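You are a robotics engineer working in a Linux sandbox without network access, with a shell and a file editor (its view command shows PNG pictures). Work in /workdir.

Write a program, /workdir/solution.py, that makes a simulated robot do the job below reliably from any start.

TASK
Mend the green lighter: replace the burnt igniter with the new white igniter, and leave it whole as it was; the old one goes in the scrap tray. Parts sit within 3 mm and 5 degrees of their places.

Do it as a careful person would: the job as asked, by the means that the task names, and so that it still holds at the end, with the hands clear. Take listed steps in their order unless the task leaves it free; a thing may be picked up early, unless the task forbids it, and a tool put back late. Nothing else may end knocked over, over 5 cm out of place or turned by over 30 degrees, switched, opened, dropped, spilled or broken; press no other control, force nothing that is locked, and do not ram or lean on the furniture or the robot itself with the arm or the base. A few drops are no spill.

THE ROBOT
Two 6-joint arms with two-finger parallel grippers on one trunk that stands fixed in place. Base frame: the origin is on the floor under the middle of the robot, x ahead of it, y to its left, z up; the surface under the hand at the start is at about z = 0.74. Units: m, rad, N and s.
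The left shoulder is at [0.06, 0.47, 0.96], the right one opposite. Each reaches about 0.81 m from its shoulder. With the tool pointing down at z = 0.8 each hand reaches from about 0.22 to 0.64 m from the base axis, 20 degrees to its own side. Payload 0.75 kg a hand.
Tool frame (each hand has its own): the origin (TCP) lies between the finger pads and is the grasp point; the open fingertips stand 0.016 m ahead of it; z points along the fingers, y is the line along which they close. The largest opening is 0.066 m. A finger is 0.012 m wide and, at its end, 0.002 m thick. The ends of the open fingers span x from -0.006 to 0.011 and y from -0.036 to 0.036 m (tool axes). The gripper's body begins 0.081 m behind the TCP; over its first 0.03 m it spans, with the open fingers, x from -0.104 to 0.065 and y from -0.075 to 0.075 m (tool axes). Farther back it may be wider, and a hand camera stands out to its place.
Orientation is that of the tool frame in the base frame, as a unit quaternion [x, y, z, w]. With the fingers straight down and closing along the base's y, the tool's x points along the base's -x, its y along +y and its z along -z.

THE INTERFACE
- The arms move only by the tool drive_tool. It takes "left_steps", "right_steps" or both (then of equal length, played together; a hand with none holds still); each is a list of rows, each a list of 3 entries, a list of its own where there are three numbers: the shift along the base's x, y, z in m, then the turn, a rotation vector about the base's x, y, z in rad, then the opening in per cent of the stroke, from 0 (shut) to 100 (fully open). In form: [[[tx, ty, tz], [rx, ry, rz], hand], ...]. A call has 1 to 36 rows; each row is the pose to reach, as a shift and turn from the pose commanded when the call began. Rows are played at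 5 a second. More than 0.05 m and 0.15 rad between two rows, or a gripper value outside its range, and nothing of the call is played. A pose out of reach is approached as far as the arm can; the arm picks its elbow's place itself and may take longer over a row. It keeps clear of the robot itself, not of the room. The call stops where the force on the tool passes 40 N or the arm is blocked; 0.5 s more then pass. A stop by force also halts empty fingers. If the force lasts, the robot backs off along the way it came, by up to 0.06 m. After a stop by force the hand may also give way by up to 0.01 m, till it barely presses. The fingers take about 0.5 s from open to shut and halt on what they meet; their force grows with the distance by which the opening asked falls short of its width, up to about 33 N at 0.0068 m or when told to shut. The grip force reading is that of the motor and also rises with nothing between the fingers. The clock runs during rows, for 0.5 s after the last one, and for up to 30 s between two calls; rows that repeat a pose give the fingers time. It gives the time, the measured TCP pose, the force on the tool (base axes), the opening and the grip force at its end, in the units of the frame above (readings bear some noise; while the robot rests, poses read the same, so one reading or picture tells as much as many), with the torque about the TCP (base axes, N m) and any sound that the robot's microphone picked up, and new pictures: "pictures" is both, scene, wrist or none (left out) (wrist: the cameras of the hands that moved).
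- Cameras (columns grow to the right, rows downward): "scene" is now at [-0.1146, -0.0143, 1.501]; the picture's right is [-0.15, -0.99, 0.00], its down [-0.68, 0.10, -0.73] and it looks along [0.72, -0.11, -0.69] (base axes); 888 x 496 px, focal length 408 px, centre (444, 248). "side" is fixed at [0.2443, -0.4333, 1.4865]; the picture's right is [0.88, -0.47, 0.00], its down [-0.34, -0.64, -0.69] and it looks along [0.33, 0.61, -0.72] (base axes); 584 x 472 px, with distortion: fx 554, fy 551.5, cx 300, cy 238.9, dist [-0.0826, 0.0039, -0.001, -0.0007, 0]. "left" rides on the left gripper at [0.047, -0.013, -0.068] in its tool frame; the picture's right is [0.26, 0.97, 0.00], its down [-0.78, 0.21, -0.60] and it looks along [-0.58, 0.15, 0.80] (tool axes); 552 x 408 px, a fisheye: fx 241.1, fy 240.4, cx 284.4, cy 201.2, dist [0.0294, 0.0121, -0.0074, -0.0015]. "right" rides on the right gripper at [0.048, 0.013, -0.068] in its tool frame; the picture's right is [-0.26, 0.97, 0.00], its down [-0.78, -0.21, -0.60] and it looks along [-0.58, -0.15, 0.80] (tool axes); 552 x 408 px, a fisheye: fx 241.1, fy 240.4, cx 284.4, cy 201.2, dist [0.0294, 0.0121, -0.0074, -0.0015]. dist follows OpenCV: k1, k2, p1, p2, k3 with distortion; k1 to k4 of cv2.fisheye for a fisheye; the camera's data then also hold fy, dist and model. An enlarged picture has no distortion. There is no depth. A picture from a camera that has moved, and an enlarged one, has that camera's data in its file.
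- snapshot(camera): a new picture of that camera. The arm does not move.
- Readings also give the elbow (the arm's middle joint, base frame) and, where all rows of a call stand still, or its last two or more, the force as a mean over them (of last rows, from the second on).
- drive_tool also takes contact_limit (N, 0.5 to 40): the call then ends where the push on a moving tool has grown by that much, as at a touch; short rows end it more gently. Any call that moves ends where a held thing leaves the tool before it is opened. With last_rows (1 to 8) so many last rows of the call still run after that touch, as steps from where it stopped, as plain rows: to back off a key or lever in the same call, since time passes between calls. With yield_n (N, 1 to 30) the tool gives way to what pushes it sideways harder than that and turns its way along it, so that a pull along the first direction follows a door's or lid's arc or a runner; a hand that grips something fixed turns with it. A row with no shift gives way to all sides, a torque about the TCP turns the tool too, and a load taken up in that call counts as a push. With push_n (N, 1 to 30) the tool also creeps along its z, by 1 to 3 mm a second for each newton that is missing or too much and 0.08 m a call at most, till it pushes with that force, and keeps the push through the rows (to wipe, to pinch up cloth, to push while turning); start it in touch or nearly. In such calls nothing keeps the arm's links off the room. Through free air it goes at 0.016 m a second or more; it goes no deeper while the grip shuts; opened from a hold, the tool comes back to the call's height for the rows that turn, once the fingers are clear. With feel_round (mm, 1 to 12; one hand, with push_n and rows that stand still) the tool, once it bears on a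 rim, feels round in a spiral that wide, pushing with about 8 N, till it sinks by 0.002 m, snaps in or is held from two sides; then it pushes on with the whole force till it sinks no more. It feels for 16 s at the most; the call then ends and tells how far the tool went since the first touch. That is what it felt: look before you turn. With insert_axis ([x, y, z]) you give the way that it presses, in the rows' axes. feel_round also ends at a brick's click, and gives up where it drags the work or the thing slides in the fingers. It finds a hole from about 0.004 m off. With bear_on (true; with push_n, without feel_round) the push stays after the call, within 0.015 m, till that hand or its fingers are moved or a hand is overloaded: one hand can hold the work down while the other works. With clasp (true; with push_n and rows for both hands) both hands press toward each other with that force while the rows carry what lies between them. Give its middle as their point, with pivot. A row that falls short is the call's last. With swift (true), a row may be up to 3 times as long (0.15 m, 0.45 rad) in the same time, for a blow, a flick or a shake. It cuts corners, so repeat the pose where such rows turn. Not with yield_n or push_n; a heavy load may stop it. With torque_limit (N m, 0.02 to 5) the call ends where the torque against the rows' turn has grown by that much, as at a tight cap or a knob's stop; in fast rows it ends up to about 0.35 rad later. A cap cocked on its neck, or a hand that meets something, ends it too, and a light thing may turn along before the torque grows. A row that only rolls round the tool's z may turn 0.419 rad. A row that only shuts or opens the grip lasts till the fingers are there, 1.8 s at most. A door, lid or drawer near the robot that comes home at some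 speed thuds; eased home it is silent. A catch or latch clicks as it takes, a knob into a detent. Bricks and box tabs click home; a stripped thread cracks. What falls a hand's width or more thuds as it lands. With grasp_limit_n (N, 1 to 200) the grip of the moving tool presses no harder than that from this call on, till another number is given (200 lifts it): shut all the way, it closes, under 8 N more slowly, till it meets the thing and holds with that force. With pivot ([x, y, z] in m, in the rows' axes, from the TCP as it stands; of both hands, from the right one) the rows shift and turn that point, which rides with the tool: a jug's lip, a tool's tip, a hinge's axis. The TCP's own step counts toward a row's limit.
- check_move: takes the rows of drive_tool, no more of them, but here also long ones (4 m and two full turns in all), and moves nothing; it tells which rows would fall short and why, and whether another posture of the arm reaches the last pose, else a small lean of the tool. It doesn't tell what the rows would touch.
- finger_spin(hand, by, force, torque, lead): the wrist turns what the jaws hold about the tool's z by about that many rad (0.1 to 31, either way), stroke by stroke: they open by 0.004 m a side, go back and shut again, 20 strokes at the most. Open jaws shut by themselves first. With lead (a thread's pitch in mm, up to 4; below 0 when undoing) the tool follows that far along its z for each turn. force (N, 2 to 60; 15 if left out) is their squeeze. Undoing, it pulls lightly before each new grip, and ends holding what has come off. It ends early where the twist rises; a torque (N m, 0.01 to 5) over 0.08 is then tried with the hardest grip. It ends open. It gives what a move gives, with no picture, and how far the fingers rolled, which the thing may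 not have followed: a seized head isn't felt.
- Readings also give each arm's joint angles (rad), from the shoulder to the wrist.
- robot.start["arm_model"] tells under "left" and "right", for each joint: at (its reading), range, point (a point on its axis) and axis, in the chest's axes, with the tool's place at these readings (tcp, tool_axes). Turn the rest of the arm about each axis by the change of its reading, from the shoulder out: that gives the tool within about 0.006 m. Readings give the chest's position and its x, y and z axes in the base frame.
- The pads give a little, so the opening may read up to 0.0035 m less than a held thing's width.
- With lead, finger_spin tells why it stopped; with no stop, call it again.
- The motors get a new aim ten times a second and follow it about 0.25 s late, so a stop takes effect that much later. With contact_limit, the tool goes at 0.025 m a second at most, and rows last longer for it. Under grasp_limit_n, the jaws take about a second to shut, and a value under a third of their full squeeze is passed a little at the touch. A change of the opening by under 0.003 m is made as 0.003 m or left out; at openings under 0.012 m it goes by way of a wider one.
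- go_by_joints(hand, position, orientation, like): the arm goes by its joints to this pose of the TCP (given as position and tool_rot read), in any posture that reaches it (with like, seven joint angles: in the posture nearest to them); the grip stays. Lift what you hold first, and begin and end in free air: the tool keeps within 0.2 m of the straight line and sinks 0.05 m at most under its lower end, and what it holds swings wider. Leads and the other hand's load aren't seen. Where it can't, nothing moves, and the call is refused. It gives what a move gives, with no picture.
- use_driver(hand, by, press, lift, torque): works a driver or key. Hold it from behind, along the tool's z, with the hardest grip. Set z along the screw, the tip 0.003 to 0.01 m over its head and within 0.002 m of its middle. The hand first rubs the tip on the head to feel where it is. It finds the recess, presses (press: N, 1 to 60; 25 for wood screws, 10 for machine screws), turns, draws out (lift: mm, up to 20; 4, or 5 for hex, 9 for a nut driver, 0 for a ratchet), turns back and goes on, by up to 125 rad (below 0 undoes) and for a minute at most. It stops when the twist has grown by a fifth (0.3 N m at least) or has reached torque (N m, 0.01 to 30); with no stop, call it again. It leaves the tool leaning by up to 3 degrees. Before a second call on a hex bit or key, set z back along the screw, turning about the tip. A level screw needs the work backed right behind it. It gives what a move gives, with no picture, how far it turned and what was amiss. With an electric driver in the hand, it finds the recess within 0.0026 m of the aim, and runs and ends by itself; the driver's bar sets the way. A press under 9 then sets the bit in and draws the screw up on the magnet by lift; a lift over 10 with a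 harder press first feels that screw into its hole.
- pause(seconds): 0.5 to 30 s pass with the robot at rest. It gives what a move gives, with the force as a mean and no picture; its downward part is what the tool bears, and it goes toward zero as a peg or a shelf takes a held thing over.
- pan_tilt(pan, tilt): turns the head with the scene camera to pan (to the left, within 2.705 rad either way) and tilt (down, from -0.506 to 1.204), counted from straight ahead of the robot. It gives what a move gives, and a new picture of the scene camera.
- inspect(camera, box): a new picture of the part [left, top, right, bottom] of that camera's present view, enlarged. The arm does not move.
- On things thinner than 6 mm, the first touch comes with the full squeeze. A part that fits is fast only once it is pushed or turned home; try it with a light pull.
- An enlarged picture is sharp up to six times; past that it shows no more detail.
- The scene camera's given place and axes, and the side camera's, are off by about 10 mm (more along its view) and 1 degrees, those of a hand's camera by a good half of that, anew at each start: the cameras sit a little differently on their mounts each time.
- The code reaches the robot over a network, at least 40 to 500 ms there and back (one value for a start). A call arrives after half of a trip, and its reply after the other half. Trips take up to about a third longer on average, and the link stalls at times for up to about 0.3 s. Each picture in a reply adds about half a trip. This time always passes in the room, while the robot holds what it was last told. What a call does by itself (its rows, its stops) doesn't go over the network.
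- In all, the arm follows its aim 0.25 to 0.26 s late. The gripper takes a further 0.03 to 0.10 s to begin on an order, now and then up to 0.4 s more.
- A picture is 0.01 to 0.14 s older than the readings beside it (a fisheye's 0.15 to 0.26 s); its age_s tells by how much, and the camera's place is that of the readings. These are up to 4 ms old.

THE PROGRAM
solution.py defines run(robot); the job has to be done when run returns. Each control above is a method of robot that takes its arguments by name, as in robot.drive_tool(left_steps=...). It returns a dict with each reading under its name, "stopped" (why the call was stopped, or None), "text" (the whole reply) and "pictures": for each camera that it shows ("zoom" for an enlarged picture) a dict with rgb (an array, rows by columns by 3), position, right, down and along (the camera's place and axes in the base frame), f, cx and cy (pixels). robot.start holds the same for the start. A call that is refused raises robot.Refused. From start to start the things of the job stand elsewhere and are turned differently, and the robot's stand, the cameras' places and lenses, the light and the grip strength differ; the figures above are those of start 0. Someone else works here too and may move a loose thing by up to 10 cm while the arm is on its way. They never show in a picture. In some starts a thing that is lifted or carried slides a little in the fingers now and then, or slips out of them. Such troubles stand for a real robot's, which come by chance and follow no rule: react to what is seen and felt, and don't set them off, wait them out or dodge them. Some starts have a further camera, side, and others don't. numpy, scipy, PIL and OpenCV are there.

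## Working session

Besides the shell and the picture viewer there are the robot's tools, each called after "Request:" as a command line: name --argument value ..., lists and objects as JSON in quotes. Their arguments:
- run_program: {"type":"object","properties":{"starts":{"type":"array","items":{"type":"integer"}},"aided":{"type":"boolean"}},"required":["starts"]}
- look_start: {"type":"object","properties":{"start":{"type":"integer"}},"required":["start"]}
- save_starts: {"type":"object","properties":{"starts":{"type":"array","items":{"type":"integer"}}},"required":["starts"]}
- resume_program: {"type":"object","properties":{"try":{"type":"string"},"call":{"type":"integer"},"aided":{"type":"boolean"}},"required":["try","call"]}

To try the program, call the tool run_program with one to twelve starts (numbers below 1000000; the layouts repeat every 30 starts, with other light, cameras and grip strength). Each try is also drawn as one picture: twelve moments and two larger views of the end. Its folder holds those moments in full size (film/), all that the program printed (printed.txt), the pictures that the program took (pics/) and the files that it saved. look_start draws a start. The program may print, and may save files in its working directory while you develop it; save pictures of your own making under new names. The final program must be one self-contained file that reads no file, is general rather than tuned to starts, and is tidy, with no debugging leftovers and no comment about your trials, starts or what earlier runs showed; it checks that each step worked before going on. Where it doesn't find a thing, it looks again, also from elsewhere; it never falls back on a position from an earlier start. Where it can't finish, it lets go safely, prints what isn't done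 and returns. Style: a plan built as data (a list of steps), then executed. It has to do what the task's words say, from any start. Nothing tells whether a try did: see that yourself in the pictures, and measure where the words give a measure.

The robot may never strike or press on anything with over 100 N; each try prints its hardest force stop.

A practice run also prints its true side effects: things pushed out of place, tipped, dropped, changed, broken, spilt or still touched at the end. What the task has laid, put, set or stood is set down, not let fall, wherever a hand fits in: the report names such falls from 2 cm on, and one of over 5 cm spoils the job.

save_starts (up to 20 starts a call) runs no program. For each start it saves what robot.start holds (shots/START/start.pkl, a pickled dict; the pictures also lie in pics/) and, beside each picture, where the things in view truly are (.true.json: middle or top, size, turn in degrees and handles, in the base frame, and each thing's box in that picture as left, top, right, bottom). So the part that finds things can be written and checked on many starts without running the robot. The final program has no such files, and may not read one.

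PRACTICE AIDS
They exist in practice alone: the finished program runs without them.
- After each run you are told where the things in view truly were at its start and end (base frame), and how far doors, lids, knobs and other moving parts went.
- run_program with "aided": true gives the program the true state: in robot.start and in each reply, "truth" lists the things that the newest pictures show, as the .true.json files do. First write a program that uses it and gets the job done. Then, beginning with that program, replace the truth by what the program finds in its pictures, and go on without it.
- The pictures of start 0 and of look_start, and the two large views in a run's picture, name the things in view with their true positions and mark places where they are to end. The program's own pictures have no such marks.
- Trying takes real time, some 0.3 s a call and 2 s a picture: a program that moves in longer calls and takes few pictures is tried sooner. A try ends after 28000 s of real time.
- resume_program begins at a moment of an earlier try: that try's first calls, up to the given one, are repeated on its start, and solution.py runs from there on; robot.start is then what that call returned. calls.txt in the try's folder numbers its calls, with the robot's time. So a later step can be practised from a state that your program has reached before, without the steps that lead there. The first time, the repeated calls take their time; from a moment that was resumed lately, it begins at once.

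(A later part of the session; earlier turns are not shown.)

```bash
cd /workdir && ls -la . src dev runs | head -120 && wc -l src/*.py dev/h.py
```

```text
.:
total 68
drwxr-xr-x  9 agent agent  4096 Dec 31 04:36 .
drwxr-xr-x 22 root  root   4096 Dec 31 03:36 ..
drwxr-xr-x  2 agent agent  4096 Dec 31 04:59 __pycache__
drwxr-xr-x  2 agent agent  4096 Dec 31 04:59 dev
drwxr-xr-x  2 agent agent  4096 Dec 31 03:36 pics
drwxr-xr-x 31 agent agent  4096 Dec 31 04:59 runs
drwxr-xr-x 22 agent agent  4096 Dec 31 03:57 shots
-rw-r--r--  1 agent agent 29654 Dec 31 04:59 solution.py
drwxr-xr-x  2 agent agent  4096 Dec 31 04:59 src
drwxr-xr-x  3 agent agent  4096 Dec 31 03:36 start0

dev:
total 144
drwxr-xr-x 2 agent agent 4096 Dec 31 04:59 .
drwxr-xr-x 9 agent agent 4096 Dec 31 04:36 ..
-rw-r--r-- 1 agent agent 1107 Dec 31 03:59 e1.py
-rw-r--r-- 1 agent agent  513 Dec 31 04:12 e2.py
-rw-r--r-- 1 agent agent  803 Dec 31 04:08 e3.py
-rw-r--r-- 1 agent agent  699 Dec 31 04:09 e4.py
-rw-r--r-- 1 agent agent  512 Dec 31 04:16 e5.py
-rw-r--r-- 1 agent agent 1236 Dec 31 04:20 e6.py
-rw-r--r-- 1 agent agent  636 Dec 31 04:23 e7.py
-rw-r--r-- 1 agent agent  721 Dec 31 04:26 e8.py
-rw-r--r-- 1 agent agent  771 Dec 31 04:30 e9.py
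-rw-r--r-- 1 agent agent 1784 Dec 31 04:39 f1.py
-rw-r--r-- 1 agent agent  531 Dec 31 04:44 f2.py
-rw-r--r-- 1 agent agent 1028 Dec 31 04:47 f3.py
-rw-r--r-- 1 agent agent  710 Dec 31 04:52 f4.py
-rw-r--r-- 1 agent agent 1281 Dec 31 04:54 f5.py
-rw-r--r-- 1 agent agent 1479 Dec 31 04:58 f6.py
-rw-r--r-- 1 agent agent  722 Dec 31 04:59 f7.py
-rw-r--r-- 1 agent agent 4500 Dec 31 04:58 h.py
-rw-r--r-- 1 agent agent 1139 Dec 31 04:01 kin.py
-rw-r--r-- 1 agent agent 3071 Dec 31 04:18 lib0.py
-rw-r--r-- 1 agent agent 4033 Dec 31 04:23 lib1.py
-rwxr-xr-x 1 agent agent  153 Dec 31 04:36 mk.sh
-rw-r--r-- 1 agent agent 1538 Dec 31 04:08 model0.py
-rw-r--r-- 1 agent agent  541 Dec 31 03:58 mont.py
-rw-r--r-- 1 agent agent 2498 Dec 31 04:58 ov.py
-rw-r--r-- 1 agent agent 1369 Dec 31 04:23 p1.py
-rw-r--r-- 1 agent agent 4826 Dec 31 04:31 poses.pkl
-rw-r--r-- 1 agent agent 3488 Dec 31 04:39 poses2.pkl
-rw-r--r-- 1 agent agent 5600 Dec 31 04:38 shape.py
-rw-r--r-- 1 agent agent  691 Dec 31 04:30 st.py
-rw-r--r-- 1 agent agent 6355 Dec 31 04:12 vis.py

runs:
total 124
drwxr-xr-x 31 agent agent 4096 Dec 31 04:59 .
drwxr-xr-x  9 agent agent 4096 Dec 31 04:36 ..
drwxr-xr-x  4 agent agent 4096 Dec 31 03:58 002_start0
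drwxr-xr-x  4 agent agent 4096 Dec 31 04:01 003_start0
drwxr-xr-x  4 agent agent 4096 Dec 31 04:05 004_start0
drwxr-xr-x  4 agent agent 4096 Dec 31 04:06 004_start1
drwxr-xr-x  4 agent agent 4096 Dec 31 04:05 004_start2
drwxr-xr-x  4 agent agent 4096 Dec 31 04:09 005_start0
drwxr-xr-x  4 agent agent 4096 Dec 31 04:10 006_start0
drwxr-xr-x  4 agent agent 4096 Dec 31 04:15 007_start0
drwxr-xr-x  4 agent agent 4096 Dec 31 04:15 007_start2
drwxr-xr-x  4 agent agent 4096 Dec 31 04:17 008_start0
drwxr-xr-x  4 agent agent 4096 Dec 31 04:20 009_start0
drwxr-xr-x  4 agent agent 4096 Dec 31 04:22 010_start0
drwxr-xr-x  4 agent agent 4096 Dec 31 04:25 011_start0
drwxr-xr-x  4 agent agent 4096 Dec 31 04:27 012_start0
drwxr-xr-x  4 agent agent 4096 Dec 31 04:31 013_start0
drwxr-xr-x  4 agent agent 4096 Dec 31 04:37 014_start0
drwxr-xr-x  4 agent agent 4096 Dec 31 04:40 015_start0
drwxr-xr-x  4 agent agent 4096 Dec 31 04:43 016_start0
drwxr-xr-x  4 agent agent 4096 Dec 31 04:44 017_start0
drwxr-xr-x  4 agent agent 4096 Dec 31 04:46 018_start0
drwxr-xr-x  4 agent agent 4096 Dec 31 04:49 019_start0
drwxr-xr-x  4 agent agent 4096 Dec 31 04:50 020_start0
drwxr-xr-x  4 agent agent 4096 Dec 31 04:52 021_start0
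drwxr-xr-x  4 agent agent 4096 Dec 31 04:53 022_start0
drwxr-xr-x  4 agent agent 4096 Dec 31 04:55 023_start0
drwxr-xr-x  4 agent agent 4096 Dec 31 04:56 024_start0
drwxr-xr-x  4 agent agent 4096 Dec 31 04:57 025_start0
drwxr-xr-x  4 agent agent 4096 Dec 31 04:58 026_start0
drwxr-xr-x  4 agent agent 4096 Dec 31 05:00 027_start0

src:
total 40
drwxr-xr-x 2 agent agent 4096 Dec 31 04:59 .
drwxr-xr-x 9 agent agent 4096 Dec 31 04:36 ..
-rw-r--r-- 1 agent agent 2882 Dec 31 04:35 a_geo.py
-rw-r--r-- 1 agent agent 6187 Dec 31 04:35 b_pic.py
-rw-r--r-- 1 agent agent 3550 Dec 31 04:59 c_shapes.py
-rw-r--r-- 1 agent agent 6079 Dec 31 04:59 d_est.py
-rw-r--r-- 1 agent agent 5734 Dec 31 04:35 e_arm.py
   95 src/a_geo.py
  127 src/b_pic.py
   57 src/c_shapes.py
  120 src/d_est.py
  120 src/e_arm.py
   55 dev/h.py
  574 total
```

```bash
cd /workdir && cat src/a_geo.py src/b_pic.py
```

```text
import cv2
import numpy as np
from scipy.interpolate import CubicSpline
from scipy.ndimage import map_coordinates
from scipy.spatial.transform import Rotation

MM = 0.001
UP = np.array([0.0, 0.0, 1.0])
HANDS = ("left", "right")


# ---------------------------------------------------------------- geometry

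def rot(vector):
    return Rotation.from_rotvec(vector).as_matrix()


def rotvec(matrix):
    return Rotation.from_matrix(matrix).as_rotvec()


def unit(v):
    return v / (np.linalg.norm(v, axis=-1, keepdims=True) + 1e-12)


def wrap(angle):
    return (angle + np.pi) % (2 * np.pi) - np.pi


class Pose:
    """A rigid frame: origin p and axes R."""

    def __init__(self, p=(0, 0, 0), R=None):
        self.p = np.array(p, float)
        self.R = np.eye(3) if R is None else np.array(R, float)

    @staticmethod
    def flat(x, y, z, yaw):
        return Pose((x, y, z), rot(UP * yaw))

    def __matmul__(self, other):
        return Pose(self.p + self.R @ other.p, self.R @ other.R)

    def __call__(self, points):
        return np.asarray(points, float) @ self.R.T + self.p

    def inv(self):
        return Pose(-self.R.T @ self.p, self.R.T)

    def shifted(self, shift):
        return Pose(self.p + shift, self.R)

    def nudged(self, twist):
        return Pose(self.p + twist[:3], rot(twist[3:]) @ self.R)

    def twist_to(self, other):
        return np.r_[other.p - self.p, rotvec(other.R @ self.R.T)]

    @property
    def yaw(self):
        return np.arctan2(-self.R[0, 1], self.R[1, 1])


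class Chain:
    """Kinematics of one arm, from the robot's own arm model."""
    JOINTS = [0, 1, 3, 4, 5, 6]

    def __init__(self, model, chest):
        self.rest = np.array(model["at"])[self.JOINTS]
        self.range = np.array(model["range"])[self.JOINTS]
        self.points = np.array(model["point"])[self.JOINTS] + chest
        self.axes = unit(np.array(model["axis"])[self.JOINTS])
        axes = Rotation.from_matrix(np.array(model["tool_axes"]).T).as_matrix()
        self.tool = Pose(np.array(model["tcp"]) + chest, axes)

    def forward(self, q):
        """The TCP's pose and its Jacobian."""
        link, axes, points = Pose(), [], []
        for point, axis, R in zip(self.points, self.axes, rot(self.axes * (q - self.rest)[:, None])):
            axes.append(link.R @ axis)
            points.append(link(point))
            link = link @ Pose(point - R @ point, R)
        tcp = link @ self.tool
        return tcp, np.vstack([np.cross(axes, tcp.p - points).T, np.transpose(axes)])

    def inverse(self, tcp, q):
        for _ in range(50):
            here, J = self.forward(q)
            miss = here.twist_to(tcp)
            if np.abs(miss).max() < 1e-6:
                break
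            step = np.linalg.solve(J.T @ J + 1e-6 * np.eye(6), J.T @ miss)
            q = q + step / max(1.0, np.abs(step).max() / 0.3)
        return q


# ---------------------------------------------------------------- pictures

def sample(image, uv):
    return map_coordinates(image, [uv[..., 1], uv[..., 0]], order=1, mode="nearest")


class Picture:
    """One picture with its camera; `pose` may be replaced by a better one."""

    def __init__(self, data):
        self.rgb = np.asarray(data["rgb"], np.float32)
        axes = np.stack([data["right"], data["down"], data["along"]], 1)
        self.pose = Pose(data["position"], Rotation.from_matrix(axes).as_matrix())
        self.focal = np.array([data["f"], data.get("fy", data["f"])])
        self.centre = np.array([data["cx"], data["cy"]]) - 0.5
        self.fisheye = data["dist"] if data.get("model") == "fisheye" else None
        self.clear = np.zeros(self.rgb.shape[:2], np.uint8)
        self.clear[3:-3, 3:-3] = 1
        if self.fisheye is not None:
            v, u = np.indices(self.clear.shape)
            self.clear[np.hypot(u - self.centre[0], v - self.centre[1]) > 1.09 * self.focal[0]] = 0
        r, g, b = cv2.GaussianBlur(self.rgb, (0, 0), 0.7).transpose(2, 0, 1)
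        light = r + g + b
        self.channels = {
            "green": (g - 0.6 * r - 0.4 * b) / 6,
            "red": (r - g) / 10,
            "warm": (r - b) / 10,
            "cool": (b - r) / (light + 30) / 0.02,
            "light": light / 25,
            "dark": -light / 25,
        }

    def _stretch(self, angle):
        return 1 + sum(k * angle ** (2 * i + 2) for i, k in enumerate(self.fisheye))

    def project(self, points):
        X = (np.asarray(points) - self.pose.p) @ self.pose.R
        if self.fisheye is None:
            return X[..., :2] / np.maximum(X[..., 2:], 1e-3) * self.focal + self.centre
        radius = np.hypot(X[..., 0], X[..., 1]) + 1e-12
        angle = np.minimum(np.arctan2(radius, X[..., 2]), 1.5)
        return X[..., :2] * (angle * self._stretch(angle) / radius)[..., None] * self.focal + self.centre

    def rays(self, uv):
        u = (np.asarray(uv, float) - self.centre) / self.focal
        if self.fisheye is None:
            return unit(np.concatenate([u, np.ones_like(u[..., :1])], -1)) @ self.pose.R.T
        radius = np.linalg.norm(u, axis=-1, keepdims=True) + 1e-12
        angle = radius
        for _ in range(8):
            angle = radius / self._stretch(angle)
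        return np.concatenate([u * np.sin(angle) / radius, np.cos(angle)], -1) @ self.pose.R.T

    def on_plane(self, uv, z):
        rays = self.rays(uv)
        return self.pose.p + rays * ((z - self.pose.p[2]) / np.minimum(rays[..., 2:], -1e-3))

    def hide(self, points):
        """Marks what lies within the outline of these points as hidden."""
        hull = cv2.convexHull(np.round(self.project(points)).astype(np.int32))
        cv2.fillConvexPoly(self.clear, hull, 0)
        cv2.polylines(self.clear, [hull], True, 0, 4)

    def measure(self, edges, pose, reach):
        """Seeks the edges of a thing at `pose` within `reach` pixels.

        Gives, for each edge point in view: its place, the pixels per metre by
        which it would move across the edge, the pixels by which the picture's
        edge is off, and whether there is such an edge.
        """
        rings, along = pose(edges.rings), edges.along @ pose.R.T
        sight = unit(rings - self.pose.p)
        outward = np.cross(sight.mean(1), along)
        points = rings[np.arange(len(rings)), np.einsum("nkc,nc->nk", sight, outward).argmax(1)]
        uv = self.project(points)
        seen = sample(self.clear, uv) > 0
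        points, along, uv = points[seen], along[seen], uv[seen]
        tangent = unit(self.project(points + 1e-4 * along) - uv)
        normal = tangent[:, ::-1] * [-1, 1]
        slope = np.stack([((self.project(points + 1e-5 * e) - uv) * normal).sum(1) / 1e-5 for e in np.eye(3)], 1)
        steps = np.arange(-reach - 1.5, reach + 1.51, 0.5)
        line = uv[:, None] + steps[:, None] * normal[:, None]
        profile = sum(sample(self.channels[edges.channel], line + k * tangent[:, None]) for k in (-1, 0, 1)) / 3
        fall = (profile[:, :-4] - profile[:, 4:]) * sample(self.clear, line[:, 2:-2])
        n, best = np.arange(len(uv)), fall[:, 1:-1].argmax(1) + 1
        before, peak, after = fall[n, best - 1], fall[n, best], fall[n, best + 1]
        fine = np.clip(0.5 * (before - after) / np.minimum(before - 2 * peak + after, -1e-9), -1, 1)
        return points, slope, steps[best + 2] + 0.5 * fine, (peak > 1) & (peak >= np.maximum(before, after))


class Edges:
    """Edge points of a thing, in its own frame.

    Each point is a ring of candidates, of which the outermost one makes the
    outline from a given view. Seen from the camera, the picture's `channel`
    is higher to the left of the direction `along`.
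    """

    def __init__(self, channel, rings, along):
        self.channel, self.rings, self.along = channel, rings, along

    @staticmethod
    def of_wall(channel, line, along, profile):
        """A wall over a line in the plane, with a profile of (inset, height); in mm."""
        inward = along[:, ::-1] * [-1, 1]
        inset, height = np.transpose(profile)
        xy = line[:, None] + inward[:, None] * inset[:, None]
        rings = np.concatenate([xy, np.broadcast_to(height[:, None], xy[..., :1].shape)], -1)
        return Edges(channel, rings * MM, np.c_[along, np.zeros(len(along))])

    @staticmethod
    def curved(channel, knots, profile, step=2.0):
        knots = np.array(knots, float)
        length = np.r_[0, np.cumsum(np.linalg.norm(np.diff(knots, axis=0), axis=1))]
        curve, at = CubicSpline(length, knots, bc_type="natural"), np.arange(step / 2, length[-1], step)
        return Edges.of_wall(channel, curve(at), unit(curve(at, 1)), profile)

    @staticmethod
    def straight(channel, corners, profile, step=2.0):
        line, along = [], []
        for a, b in zip(np.array(corners[:-1], float), np.array(corners[1:], float)):
            n = max(2, int(np.linalg.norm(b - a) / step))
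            line += [a + (b - a) * (i + 1) / (n + 1) for i in range(n)]
            along += [unit(b - a)] * n
        return Edges.of_wall(channel, np.array(line), np.array(along), profile)
```

```bash
cd /workdir && cat src/c_shapes.py src/d_est.py
```

```text
# ---------------------------------------------------------------- the things' shapes
# In mm, each in its own frame: z from the surface that it lies on, y along it.
# The lighter's y points to its tail, its x to the trigger's side.

TABLE_Z, BOARD_Z = 0.740, 0.751
SEAM, HEIGHT = 13.0, 26.0
BARREL_X, BARREL_RADIUS, BARREL_TIP = -6.8, 5.0, -147.0
OUTLINE = [(2.8, -17.3), (6.1, -14.3), (11.3, -11.4), (16.5, -8.3), (21.5, -3.1), (25.1, 4.2), (26.8, 14.0),
           (27.0, 24.0), (26.3, 34.0), (25.2, 44.0), (22.3, 64.0), (19.4, 84.0), (17.0, 104.0),
           (14.8, 124.0), (12.9, 133.8), (10.3, 140.6), (5.6, 144.7), (-2.0, 146.5), (-8.0, 146.8),
           (-15.0, 146.0), (-21.4, 143.5), (-25.0, 137.2), (-26.5, 128.0), (-26.9, 104.0), (-26.5, 84.0),
           (-25.8, 64.0), (-24.8, 44.0), (-23.5, 24.0), (-21.6, 4.1), (-20.0, -5.8), (-17.5, -18.3)]
WINDOW_BACK = [(-2.0, 27.6), (1.0, 29.0), (10.0, 29.2), (20.0, 28.6)]
WINDOW_FRONT = [(22.3, 26.0), (23.5, 20.0), (23.5, 10.0), (21.5, 2.0), (17.0, -4.5), (10.0, -8.0), (2.0, -9.2)]
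WALL = [(0.0, 0.0), (0.08, 7.0), (0.14, 9.0), (0.42, 10.5), (0.95, 11.7), (1.85, 12.5), (3.0, 13.0)]
UPPER_WALL = [(inset, SEAM + z) for inset, z in WALL]
LOWER_WALL = [(inset, SEAM - z) for inset, z in WALL]
NOSE = Edges.straight("green", [(-17.0, -18.6), (3.5, -18.6)], UPPER_WALL)
ROD = [(BARREL_RADIUS * (1 - np.cos(a)), SEAM + BARREL_RADIUS * np.sin(a)) for a in np.linspace(-1.5, 1.5, 21)]
BARREL = [Edges.straight("cool", [(BARREL_X + s * BARREL_RADIUS, y) for y in (-140, -48)[::s]], ROD, 3.0)
          for s in (1, -1)]
CLOSED = [Edges.curved("green", OUTLINE, UPPER_WALL + LOWER_WALL)]
BOARD = [Edges.straight("cool", [(-128, -318), (128, -318), (128, 318), (-128, 318), (-128, -318)], [(0, 0)], 5.0)]

# The fingers, in the frame of their tips: half the width, the thickness, and how these grow up the finger.
TIP = Pose((2.5 * MM, 0, 16 * MM))
STROKE = 0.066
MOUNT = {"left": Pose((0.0450, -0.0126, -0.0836), rot([-0.5434, -0.4182, 1.2640])),
         "right": Pose((0.0451, 0.0126, -0.0835), rot([-0.4478, -0.5826, 1.7592]))}


def finger_section(width, side, up):
    """The four corners of one finger's cross-section, `up` metres from its tip."""
    inner, outer = width / 2 + 0.09 * up, width / 2 + 0.00156 + 0.451 * up
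    front, back = 0.005 + 0.2 * up, -0.005 - 0.328 * up
    return np.array([[front, side * outer, -up], [front, side * inner, -up],
                     [back, side * inner, -up], [back, side * outer, -up]])


def finger_edges(width):
    points, along = [], []
    for side in (-1, 1):
        end, root = finger_section(width, side, 0.0), finger_section(width, side, 0.03)
        for a, b in ((root[0], end[0]), (end[1], end[2]), (end[2], root[2])):
            n = int(np.linalg.norm(b - a) / 0.0012)
            points += [a + (b - a) * (i + 0.5) / n for i in range(1, n - 1)]
            along += [side * unit(b - a)] * (n - 2)
    return Edges("dark", np.array(points)[:, None], np.array(along))

COVER = [Edges.curved("green", OUTLINE, UPPER_WALL)]
SHELL = [Edges.curved("green", OUTLINE, LOWER_WALL)]
TRIGGER = [Edges.straight("red", [(1.6, 41.4), (-12.9, 41.4), (-12.9, 1.6), (-7.0, 1.6), (-7.0, 19.3), (-2.0, 22.9),
                                  (5.0, 24.3), (13.0, 22.9), (17.8, 20.2), (17.8, 41.4), (10.4, 41.4)],
                          [(0, 6), (0, 20.6), (0.4, 21)], 1.2),
           Edges.straight("red", [(10.4, 41.4), (10.4, 48.6), (1.6, 48.6), (1.6, 41.4)], [(0, 19), (0, 20.6), (0.4, 21)], 1.2)]
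SEAT = Pose(np.array([6.2, 63.2, 9.0]) * MM)

# ---------------------------------------------------------------- where things are

def robust_fit(A, y, weight, information, pull, scale):
    """Least squares with a prior, giving little weight to residuals beyond `scale`."""
    x = np.zeros(A.shape[1])
    for s in (scale, scale / 2, scale / 4, scale / 8):
        w = weight / (1 + ((A @ x - y) / max(s, 0.5)) ** 2) ** 2
        total = A.T @ (A * w[:, None]) + information
        x = np.linalg.solve(total, A.T @ (w * y) + pull)
    return x, total


def find_mount(picture, hand, width):
    """The hand camera's pose in the fingertips' frame, from the fingers' outline; None if they aren't found."""
    edges, nominal = finger_edges(width), MOUNT[hand]
    points, picture.pose = edges.rings[::3, 0], nominal
    normal = unit(picture.project(points + 1e-4 * edges.along[::3]) - picture.project(points))[:, ::-1] * [-1, 1]
    light = np.log(cv2.GaussianBlur(picture.rgb.sum(2), (0, 0), 1.2) + 60)
    span = np.arange(-14, 15) * MM
    shifts = np.stack(np.meshgrid(span, span, span[::2]), -1).reshape(-1, 3) @ nominal.R.T
    uv = picture.project(points - shifts[:, None])
    score = np.clip(sample(light, uv + 2 * normal) - sample(light, uv - 2 * normal), -0.4, 0.4).mean(1)
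    picture.pose = nominal.shifted(shifts[score.argmax()])
    information = np.diag(1 / np.array([0.02] * 3 + [0.05] * 3) ** 2)
    for reach in (4, 3, 2, 2):
        X, slope, off, found = picture.measure(edges, Pose(), reach)
        A = -np.c_[slope, np.cross(X - picture.pose.p, slope)]
        x, _ = robust_fit(A, off, found, information, information @ picture.pose.twist_to(nominal), reach)
        picture.pose = picture.pose.nudged(x)
    return picture.pose if np.mean(found & (np.abs(off) < 0.6)) > 0.6 else None


class Part:
    """A thing whose pose is tracked: in the room, or in the hand that holds it."""

    def __init__(self, index):
        self.slot = slice(index, index + 6)
        self.frame, self.holder = None, None

    @property
    def pose(self):
        return self.holder.tip @ self.frame if self.holder else self.frame


class Tracker:
    """One Kalman filter over the errors of the arms' readings and the parts' poses."""
    PARTS = ("board", "lighter", "cover", "trigger", "new")
    ARM_ERROR = np.array([0.012, 0.012, 0.015, 0.04, 0.04, 0.04, 0.002, 0.002, 0.002])
    ARM_DRIFT = np.array([0.001, 0.002, 0.002, 0.004, 0.004, 0.004, 0.001, 0.001, 0.001])

    def __init__(self, arms):
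        self.arms = arms
        self.slots = {arm: slice(9 * i, 9 * i + 9) for i, arm in enumerate(arms)}
        self.parts = {name: Part(18 + 6 * i) for i, name in enumerate(self.PARTS)}
        self.cov = np.diag(np.r_[self.ARM_ERROR, self.ARM_ERROR, np.full(6 * len(self.PARTS), 0.01)] ** 2)
        self.seen_from = {arm: arm.q.copy() for arm in arms}

    def _reset(self, part, spread):
        self.cov[part.slot], self.cov[:, part.slot] = 0, 0
        self.cov[part.slot, part.slot] = np.diag(np.square(spread))

    def lay(self, part, pose, z, shift, turn):
        """The part lies flat at height z, within about `shift` and `turn` of the pose."""
        part.frame, part.holder = Pose.flat(*pose.p[:2], z, pose.yaw), None
        self._reset(part, [shift, shift, 2e-4, 1e-3, 2e-3, turn])

    def hold(self, part, arm, shift, turn):
        """The part moves with the hand from now on."""
        part.frame, part.holder = arm.tip.inv() @ part.pose, arm
        self._reset(part, [shift] * 3 + [turn] * 3)

    def _rows(self, points, slope, camera, part):
        """How each measured edge offset depends on the filter's state."""
        A = np.zeros((len(points), len(self.cov)))
        A[:, part.slot] = np.c_[slope, np.cross(points - part.pose.p, slope)]
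        for arm, sign in ((camera, -1), (part.holder, 1)):
            if arm:
                tcp, J = arm.chain.forward(arm.q + arm.error[:6])
                A[:, self.slots[arm]] += sign * np.c_[np.c_[slope, np.cross(points - tcp.p, slope)] @ J, slope]
        return A

    def _apply(self, x):
        for part in self.parts.values():
            if part.frame is not None:
                twist = x[part.slot].reshape(2, 3)
                part.frame = part.frame.nudged((twist @ part.holder.tip.R if part.holder else twist).ravel())
        for arm in self.arms:
            arm.error = arm.error + x[self.slots[arm]]

    def fit(self, camera, picture, shapes, reach):
        """Fits the shapes, {part: edges}, to a picture of this arm's camera.

        Gives for each part the share of its edges in view that were found in place, and their number.
        """
        for arm in self.arms:
            moved = min(np.abs(arm.q - self.seen_from[arm]).max(), 1.0)
            self.cov[self.slots[arm], self.slots[arm]] += np.diag(self.ARM_DRIFT ** 2) * (0.02 + moved)
            self.seen_from[arm] = arm.q.copy()
        information, change = np.linalg.inv(self.cov), np.zeros(len(self.cov))
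        for r in [r for r in (24, 16, 11, 8, 6, 4, 3) if r <= reach] + [2, 2]:
            picture.pose = camera.tip @ camera.mount
            rows, offs, founds, owners = [], [], [], []
            for part, shape in shapes.items():
                for edges in shape:
                    points, slope, off, found = picture.measure(edges, part.pose, r)
                    rows.append(self._rows(points, slope, camera, part))
                    offs.append(off)
                    founds.append(found)
                    owners += [part] * len(off)
            A, off, found = np.vstack(rows), np.concatenate(offs), np.concatenate(founds)
            x, total = robust_fit(A, off, found * 1.0, information, -information @ change, r)
            self._apply(x)
            change += x
        self.cov = np.linalg.inv(total)
        picture.pose = camera.tip @ camera.mount
        good = found & (np.abs(A @ x - off) < 1.0)
        mine = {part: np.array([owner is part for owner in owners], bool) for part in shapes}
        return {part: (good[m].sum() / max(1, m.sum()), int(good[m].sum())) for part, m in mine.items()}
```

```bash
cd /workdir && cat src/e_arm.py dev/h.py dev/mk.sh dev/ov.py
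```

```text
# ---------------------------------------------------------------- the arms

class Arm:
    """One arm, steered joint by joint, since each joint lags its command by its own friction."""
    FRICTION = np.array([0.004, 0.044, 0.006, 0.002, 0.002, 0.003])

    def __init__(self, link, hand):
        self.link, self.hand = link, hand
        start = link.reply
        self.chain = Chain(start["arm_model"][hand], np.array(start["chest position"]))
        self.error = np.zeros(9)
        self.mount = MOUNT[hand]
        self.read()
        self.command = self.q.copy()
        self.opening = min(100.0, 100 * self.width / STROKE)
        self.lead = np.outer([-0.5, 0.5], self.FRICTION)
        self.heading = np.zeros(6)

    def read(self):
        reply, hand = self.link.reply, self.hand
        tcp = Pose(reply[hand + "_position"], Rotation.from_quat(reply[hand + "_tool_rot"]).as_matrix())
        self.q = self.chain.inverse(tcp, np.array(reply[hand + "_joint angles"])[Chain.JOINTS])
        self.width = reply[hand + "_grip_width"]
        self.force = np.array(reply[hand + "_contact_force"])

    @property
    def tip(self):
        """The best estimate of where the fingertips truly are."""
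        return (self.chain.forward(self.q + self.error[:6])[0] @ TIP).shifted(self.error[6:])

    def joints_for(self, tip, near):
        tcp = tip.shifted(-self.error[6:]) @ TIP.inv()
        return self.chain.inverse(tcp, near + self.error[:6]) - self.error[:6]

    def play(self, commands, opening=None, rest=1, **options):
        """Runs through joint commands in one call."""
        self.opening = self.opening if opening is None else float(np.clip(opening, 0, 100))
        origin, before, rows = self.chain.forward(self.command)[0], self.command, []
        for q in commands:
            gap = self.chain.forward(before)[0].twist_to(self.chain.forward(q)[0])
            n = int(np.ceil(max(1e-3, np.linalg.norm(gap[:3]) / 0.04, np.linalg.norm(gap[3:]) / 0.12)))
            for i in range(1, n + 1):
                twist = origin.twist_to(self.chain.forward(before + (q - before) * i / n)[0]).round(4)
                rows.append([twist[:3].tolist(), twist[3:].tolist(), self.opening])
            before = q
        reply = self.link.call("drive_tool", **{self.hand + "_steps": rows + rows[-1:] * rest}, **options)
        self.command = self.chain.inverse(origin.nudged(twist), before)
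        return reply

    def move(self, goal, opening=None, step=0.02, free=True, **options):
        """Takes the fingertips to a pose in a straight line; `free` says that nothing is touched on the way."""
        start, q0 = self.tip, self.q
        twist = start.twist_to(goal)
        n = int(np.clip(np.ceil(max(np.linalg.norm(twist[:3]) / step, np.linalg.norm(twist[3:]) / 0.11)), 1, 24))
        q, lead, heading, commands = q0, self.command - q0, np.zeros(6), []
        for i in range(1, n + 1):
            change = self.joints_for(start.nudged(twist * i / n), q) - q
            turns = np.abs(change) > 0.0004
            heading = np.where(turns, np.sign(change), heading)
            lead = np.where(turns, np.where(change > 0, self.lead[1], self.lead[0]), lead)
            q = q + change * turns
            commands.append(q + lead)
        reply = self.play(commands, opening, **options)
        if free and not reply["stopped"]:
            self._learn(q - self.q, heading, np.abs(q - q0).max())
        self.heading = np.where(heading != 0, heading, self.heading)
        return reply

    def _learn(self, short, heading, distance):
        """Corrects the leads by how far each joint fell short.

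        After a short step back, it was the friction that was misjudged; otherwise the load.
        """
        short = 0.8 * np.clip(short, -0.05, 0.05) * (heading != 0)
        reversed_ = (heading != self.heading) & (distance < 0.06)
        self.lead[0] += short * np.where(reversed_ & (heading > 0), 0.3, 1.0)
        self.lead[1] += short * np.where(reversed_ & (heading < 0), 0.3, 1.0)
        middle = self.lead.mean(0)
        band = np.clip(self.lead[1] - self.lead[0], 0.3 * self.FRICTION, 2.0 * self.FRICTION)
        self.lead = middle + np.outer([-0.5, 0.5], band)

    def reach(self, goal, opening=None, within=0.7 * MM, tries=4):
        """Moves, then corrects till the fingertips are there; gives the distance left."""
        for _ in range(tries):
            self.move(goal, opening)
            miss = self.tip.twist_to(goal)
            if np.linalg.norm(miss[:3]) < within and np.linalg.norm(miss[3:]) < 12 * within:
                break
        return np.linalg.norm(miss[:3])

    def jaws(self, width, rest=4, **options):
        return self.play([self.command], 100 * width / STROKE, rest, **options)

    def hide_fingers(self, picture):
        tip = self.tip
        for side in (-1, 1):
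            cuts = [finger_section(self.width, side, up) + [0, side * max(0, up - 0.035) * 0.6, 0] * np.c_[[1, 0, 0, 1]]
                    for up in np.arange(0, 0.085, 0.012)]
            for a, b in zip(cuts, cuts[1:]):
                picture.hide(tip(np.vstack([a, b])))


class Link:
    """The robot, with its last reply and the sounds heard."""

    def __init__(self, robot):
        self.robot, self.reply, self.heard = robot, robot.start, []
        self.arms = []
        self.arms = [Arm(self, hand) for hand in HANDS]

    def call(self, control, **arguments):
        reply = getattr(self.robot, control)(**arguments)
        if "left_position" in reply:
            self.reply = reply
            for arm in self.arms:
                arm.read()
        self.heard += [line for line in reply["text"].splitlines() if line.startswith("heard")]
        return reply


# ------------- dev harness
import pickle, os
np.set_printoptions(precision=4, suppress=True, linewidth=170)
def tool_R(cam, lean=0.0, to=None):
    to = cam if to is None else to
    a=np.radians(cam); x=np.array([np.cos(a),np.sin(a),0]); z=-UP; R=np.stack([x,np.cross(z,x),z],1)
    b=np.radians(to); return rot(np.cross(z,[np.cos(b),np.sin(b),0])*np.radians(lean))@R
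def P(x,y,z,R): return Pose(np.array([x,y,z])*MM,R)
def fmt(p): return '%s %s'%(np.round(p.p*1e3,1),np.round(np.degrees(rotvec(p.R)),1))
class Dev:
    def __init__(s,robot):
        s.link=Link(robot); s.L,s.R=s.link.arms; s.tr=Tracker(s.link.arms); s.log=[]
        for k,v in s.tr.parts.items(): setattr(s,k,v)
        call=s.link.call; s.calls=open('replies.txt','w')
        def logged(c,**k):
            r=call(c,**k); hs=[h for h in HANDS if h+'_steps' in k] or list(HANDS)
            s.calls.write('%.1f %s %s stop=%s %s\n'%(r.get('time_s',0),c,{a:(b if 'steps' not in a else (len(b),b[-1])) for a,b in k.items()},r['stopped'],[l for l in r['text'].splitlines() if not l.startswith(('left','right','chest','head','time','truth'))][:4]))
            if c not in('snapshot','inspect','check_move'):
                for h in hs: s.calls.write('      %s p %s F %s M %s w %s %s\n'%(h,r[h+'_position'],r[h+'_contact_force'],r[h+'_moment'],r[h+'_grip_width'],r[h+'_finger_force']))
            s.calls.flush(); return r
        s.link.call=logged
    def cal(s,a):
        a.mount=find_mount(Picture(s.link.call('snapshot',camera=a.hand)['pictures'][a.hand]),a.hand,a.width); print('mount',a.hand,fmt(MOUNT[a.hand].inv()@a.mount))
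    def truth(s,*names):
        for t in s.link.reply.get('truth',[]):
            if 'centre' in t and 'gas lighter' not in t['name'] and any(n in t['name'] for n in names): print('   T',t['name'],t['centre'],t['size'],t['yaw'],t['tilt'],t['foot_top_z'])
    def look(s,a,shapes,reach=6,tag=''):
        d=s.link.call('snapshot',camera=a.hand)['pictures'][a.hand]; p=Picture(d); p.pose=a.tip@a.mount
        for b in s.link.arms: b.hide_fingers(p)
        t0=a.tip; rel={k:t0.inv()@k.pose for k in shapes}; q=s.tr.fit(a,p,shapes,reach) if shapes else {}
        nm={v:k for k,v in s.tr.parts.items()}
        print('look',tag,a.hand,'tip',np.round(a.tip.p*1e3,1),'d',np.round(t0.twist_to(a.tip)*[1e3,1e3,1e3,57.3,57.3,57.3],1),*['| %s %.2f %d %s'%(nm[k],*q[k],fmt(k.pose) if nm[k]!='board' else '') for k in shapes])
        s.log.append(dict(tag=tag,hand=a.hand,position=list(d['position']),cam=(p.pose.p,p.pose.R),clear=np.packbits(p.clear),q=[b.q for b in s.link.arms],cmd=[b.command for b in s.link.arms],err=[b.error for b in s.link.arms],w=[b.width for b in s.link.arms],mount=(a.mount.p,a.mount.R),parts={k:(v.pose.p,v.pose.R) for k,v in s.tr.parts.items() if v.frame is not None},truth=s.link.reply.get('truth')))
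        s.last=p; return p,q
    def zoom(s,a,X,half):
        p=s.last; u=np.clip(p.project(X),half,np.array([552,408])-half)
        z=s.link.call('inspect',camera=a.hand,box=[int(u[0]-half),int(u[1]-half),int(u[0]+half),int(u[1]+half)])['pictures']['zoom']
        s.log[-1]['zoom']=dict(z)
    def show(s,a,tag='',goal=None):
        print(tag,a.hand,'tip',np.round(a.tip.p*1e3,1),'' if goal is None else np.round(goal.twist_to(a.tip)*[1e3,1e3,1e3,57.3,57.3,57.3],1),'F',a.force,'w',a.width,s.link.reply[a.hand+'_finger_force'],'e',np.round((a.command-a.q)*1e3),(s.link.reply['stopped'] or '')[:70],s.link.heard); s.link.heard=[]
    def dump(s):
        r=s.link.robot; s.link.robot=None; rep=s.link.reply; s.link.reply=None
        pickle.dump(s.log,open('looks.pkl','wb')); s.log=[]
        st=dict(arms=[{k:((v.p,v.R) if isinstance(v,Pose) else v) for k,v in a.__dict__.items() if k not in('link','chain')} for a in s.link.arms],model=s.model,cov=s.tr.cov,parts={k:((v.frame.p,v.frame.R),v.holder and v.holder.hand) for k,v in s.tr.parts.items() if v.frame is not None})
        pickle.dump(st,open('state.pkl','wb')); s.link.robot=r; s.link.reply=rep
def begin(robot,f=None):
    if f:
        st=pickle.load(open('/workdir/runs/%s/state.pkl'%f,'rb')); robot.start['arm_model']=st['model']
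    d=Dev(robot); d.model=robot.start['arm_model']
    if f:
        for a,x in zip(d.link.arms,st['arms']): a.__dict__.update(x); a.mount=Pose(*x['mount']); a.read(); d.tr.seen_from[a]=a.q.copy()
        d.tr.cov=st['cov']
        for k,(fr,h) in st['parts'].items(): d.tr.parts[k].frame=Pose(*fr); d.tr.parts[k].holder={'left':d.L,'right':d.R,None:None}[h]
    return d
#!/bin/bash
cd /workdir; cat src/[a-e]_*.py dev/h.py > solution.py; for f in "$@"; do cat dev/$f >> solution.py; done; python3 -m py_compile solution.py
"""overlay: python3 dev/ov.py run out.png cols scale idx..."""
import sys,glob,json,pickle
exec(open('/workdir/solution.py').read().split('# ------------- dev harness')[0].split('\ndef run(')[0]) if False else None
for f in sorted(glob.glob('/workdir/src/[a-e]_*.py')): exec(open(f).read())
np.set_printoptions(precision=4, suppress=True, linewidth=170)
def load(run):
    dd=glob.glob('/workdir/runs/%s*'%run)[0]; L=pickle.load(open(dd+'/looks.pkl','rb')); J=[(f,json.load(open(f))) for f in sorted(glob.glob(dd+'/pics/*[t].json'))]; k=0
    for l in L:
        for j in range(k,len(J)):
            if J[j][0].endswith(l['hand']+'.json') and np.allclose(J[j][1]['position'],l['position'],atol=1e-6): l['file']=J[j][0].replace('.json','.png'); l['data']=J[j][1]; k=j+1; break
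    return L
def pic(l):
    p=Picture(dict(l['data'],rgb=cv2.imread(l['file'])[:,:,::-1])); p.pose=Pose(*l['cam']); p.clear=np.unpackbits(l['clear'])[:p.clear.size].reshape(p.clear.shape); return p
def draw(p,sets,s=2):
    im=cv2.resize(p.rgb.astype(np.uint8),None,fx=s,fy=s,interpolation=cv2.INTER_CUBIC)
    for shape,pose in sets:
        for e in shape:
            X,sl,off,f=p.measure(e,pose,2)
            for u,o,ff in zip(p.project(X),off,f): cv2.circle(im,tuple(np.round(((u+0.5)*s-0.5)*8).astype(int).tolist()),8,(255,255,0) if ff and abs(o)<1 else (255,0,255),-1,cv2.LINE_AA,3)
    return im
def top(p,pose,x0,x1,y0,y1,z,res):
    X,Y=np.meshgrid(np.arange(x1,x0,-res),np.arange(y1,y0,-res),indexing='ij')
    uv=p.project(pose(np.stack([X,Y,np.full_like(X,z,dtype=float)],-1)*MM)).astype(np.float32)
    im=cv2.remap(p.rgb,uv[...,0],uv[...,1],cv2.INTER_CUBIC).clip(0,255).astype(np.uint8)
    for y in range(int(np.ceil(y0/10))*10,int(y1)+1,10): c=int((y1-y)/res); cv2.line(im,(c,0),(c,10),(255,255,0),1); cv2.putText(im,str(y),(c+2,22),0,0.4,(255,255,0),1)
    for x in range(int(np.ceil(x0/5))*5,int(x1)+1,5): r=int((x1-x)/res); cv2.line(im,(0,r),(10,r),(255,255,0),1); cv2.putText(im,str(x),(12,r+4),0,0.4,(255,255,0),1)
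    return im
def sheet(ims,cols,out='/tmp/m.png'):
    h=max(i.shape[0] for i in ims); w=max(i.shape[1] for i in ims); ims=[np.pad(i,((0,h-i.shape[0]),(0,w-i.shape[1]),(0,0))) for i in ims]
    while len(ims)%cols: ims.append(ims[0]*0)
    cv2.imwrite(out,np.vstack([np.hstack(ims[i:i+cols]) for i in range(0,len(ims),cols)])[:,:,::-1])
def zpic(l):
    p0=Picture(dict(l['data'],rgb=np.zeros((8,8,3)))); z=Picture(l['zoom']); z.pose=Pose(*l['cam'])@p0.pose.inv()@z.pose; return z
```

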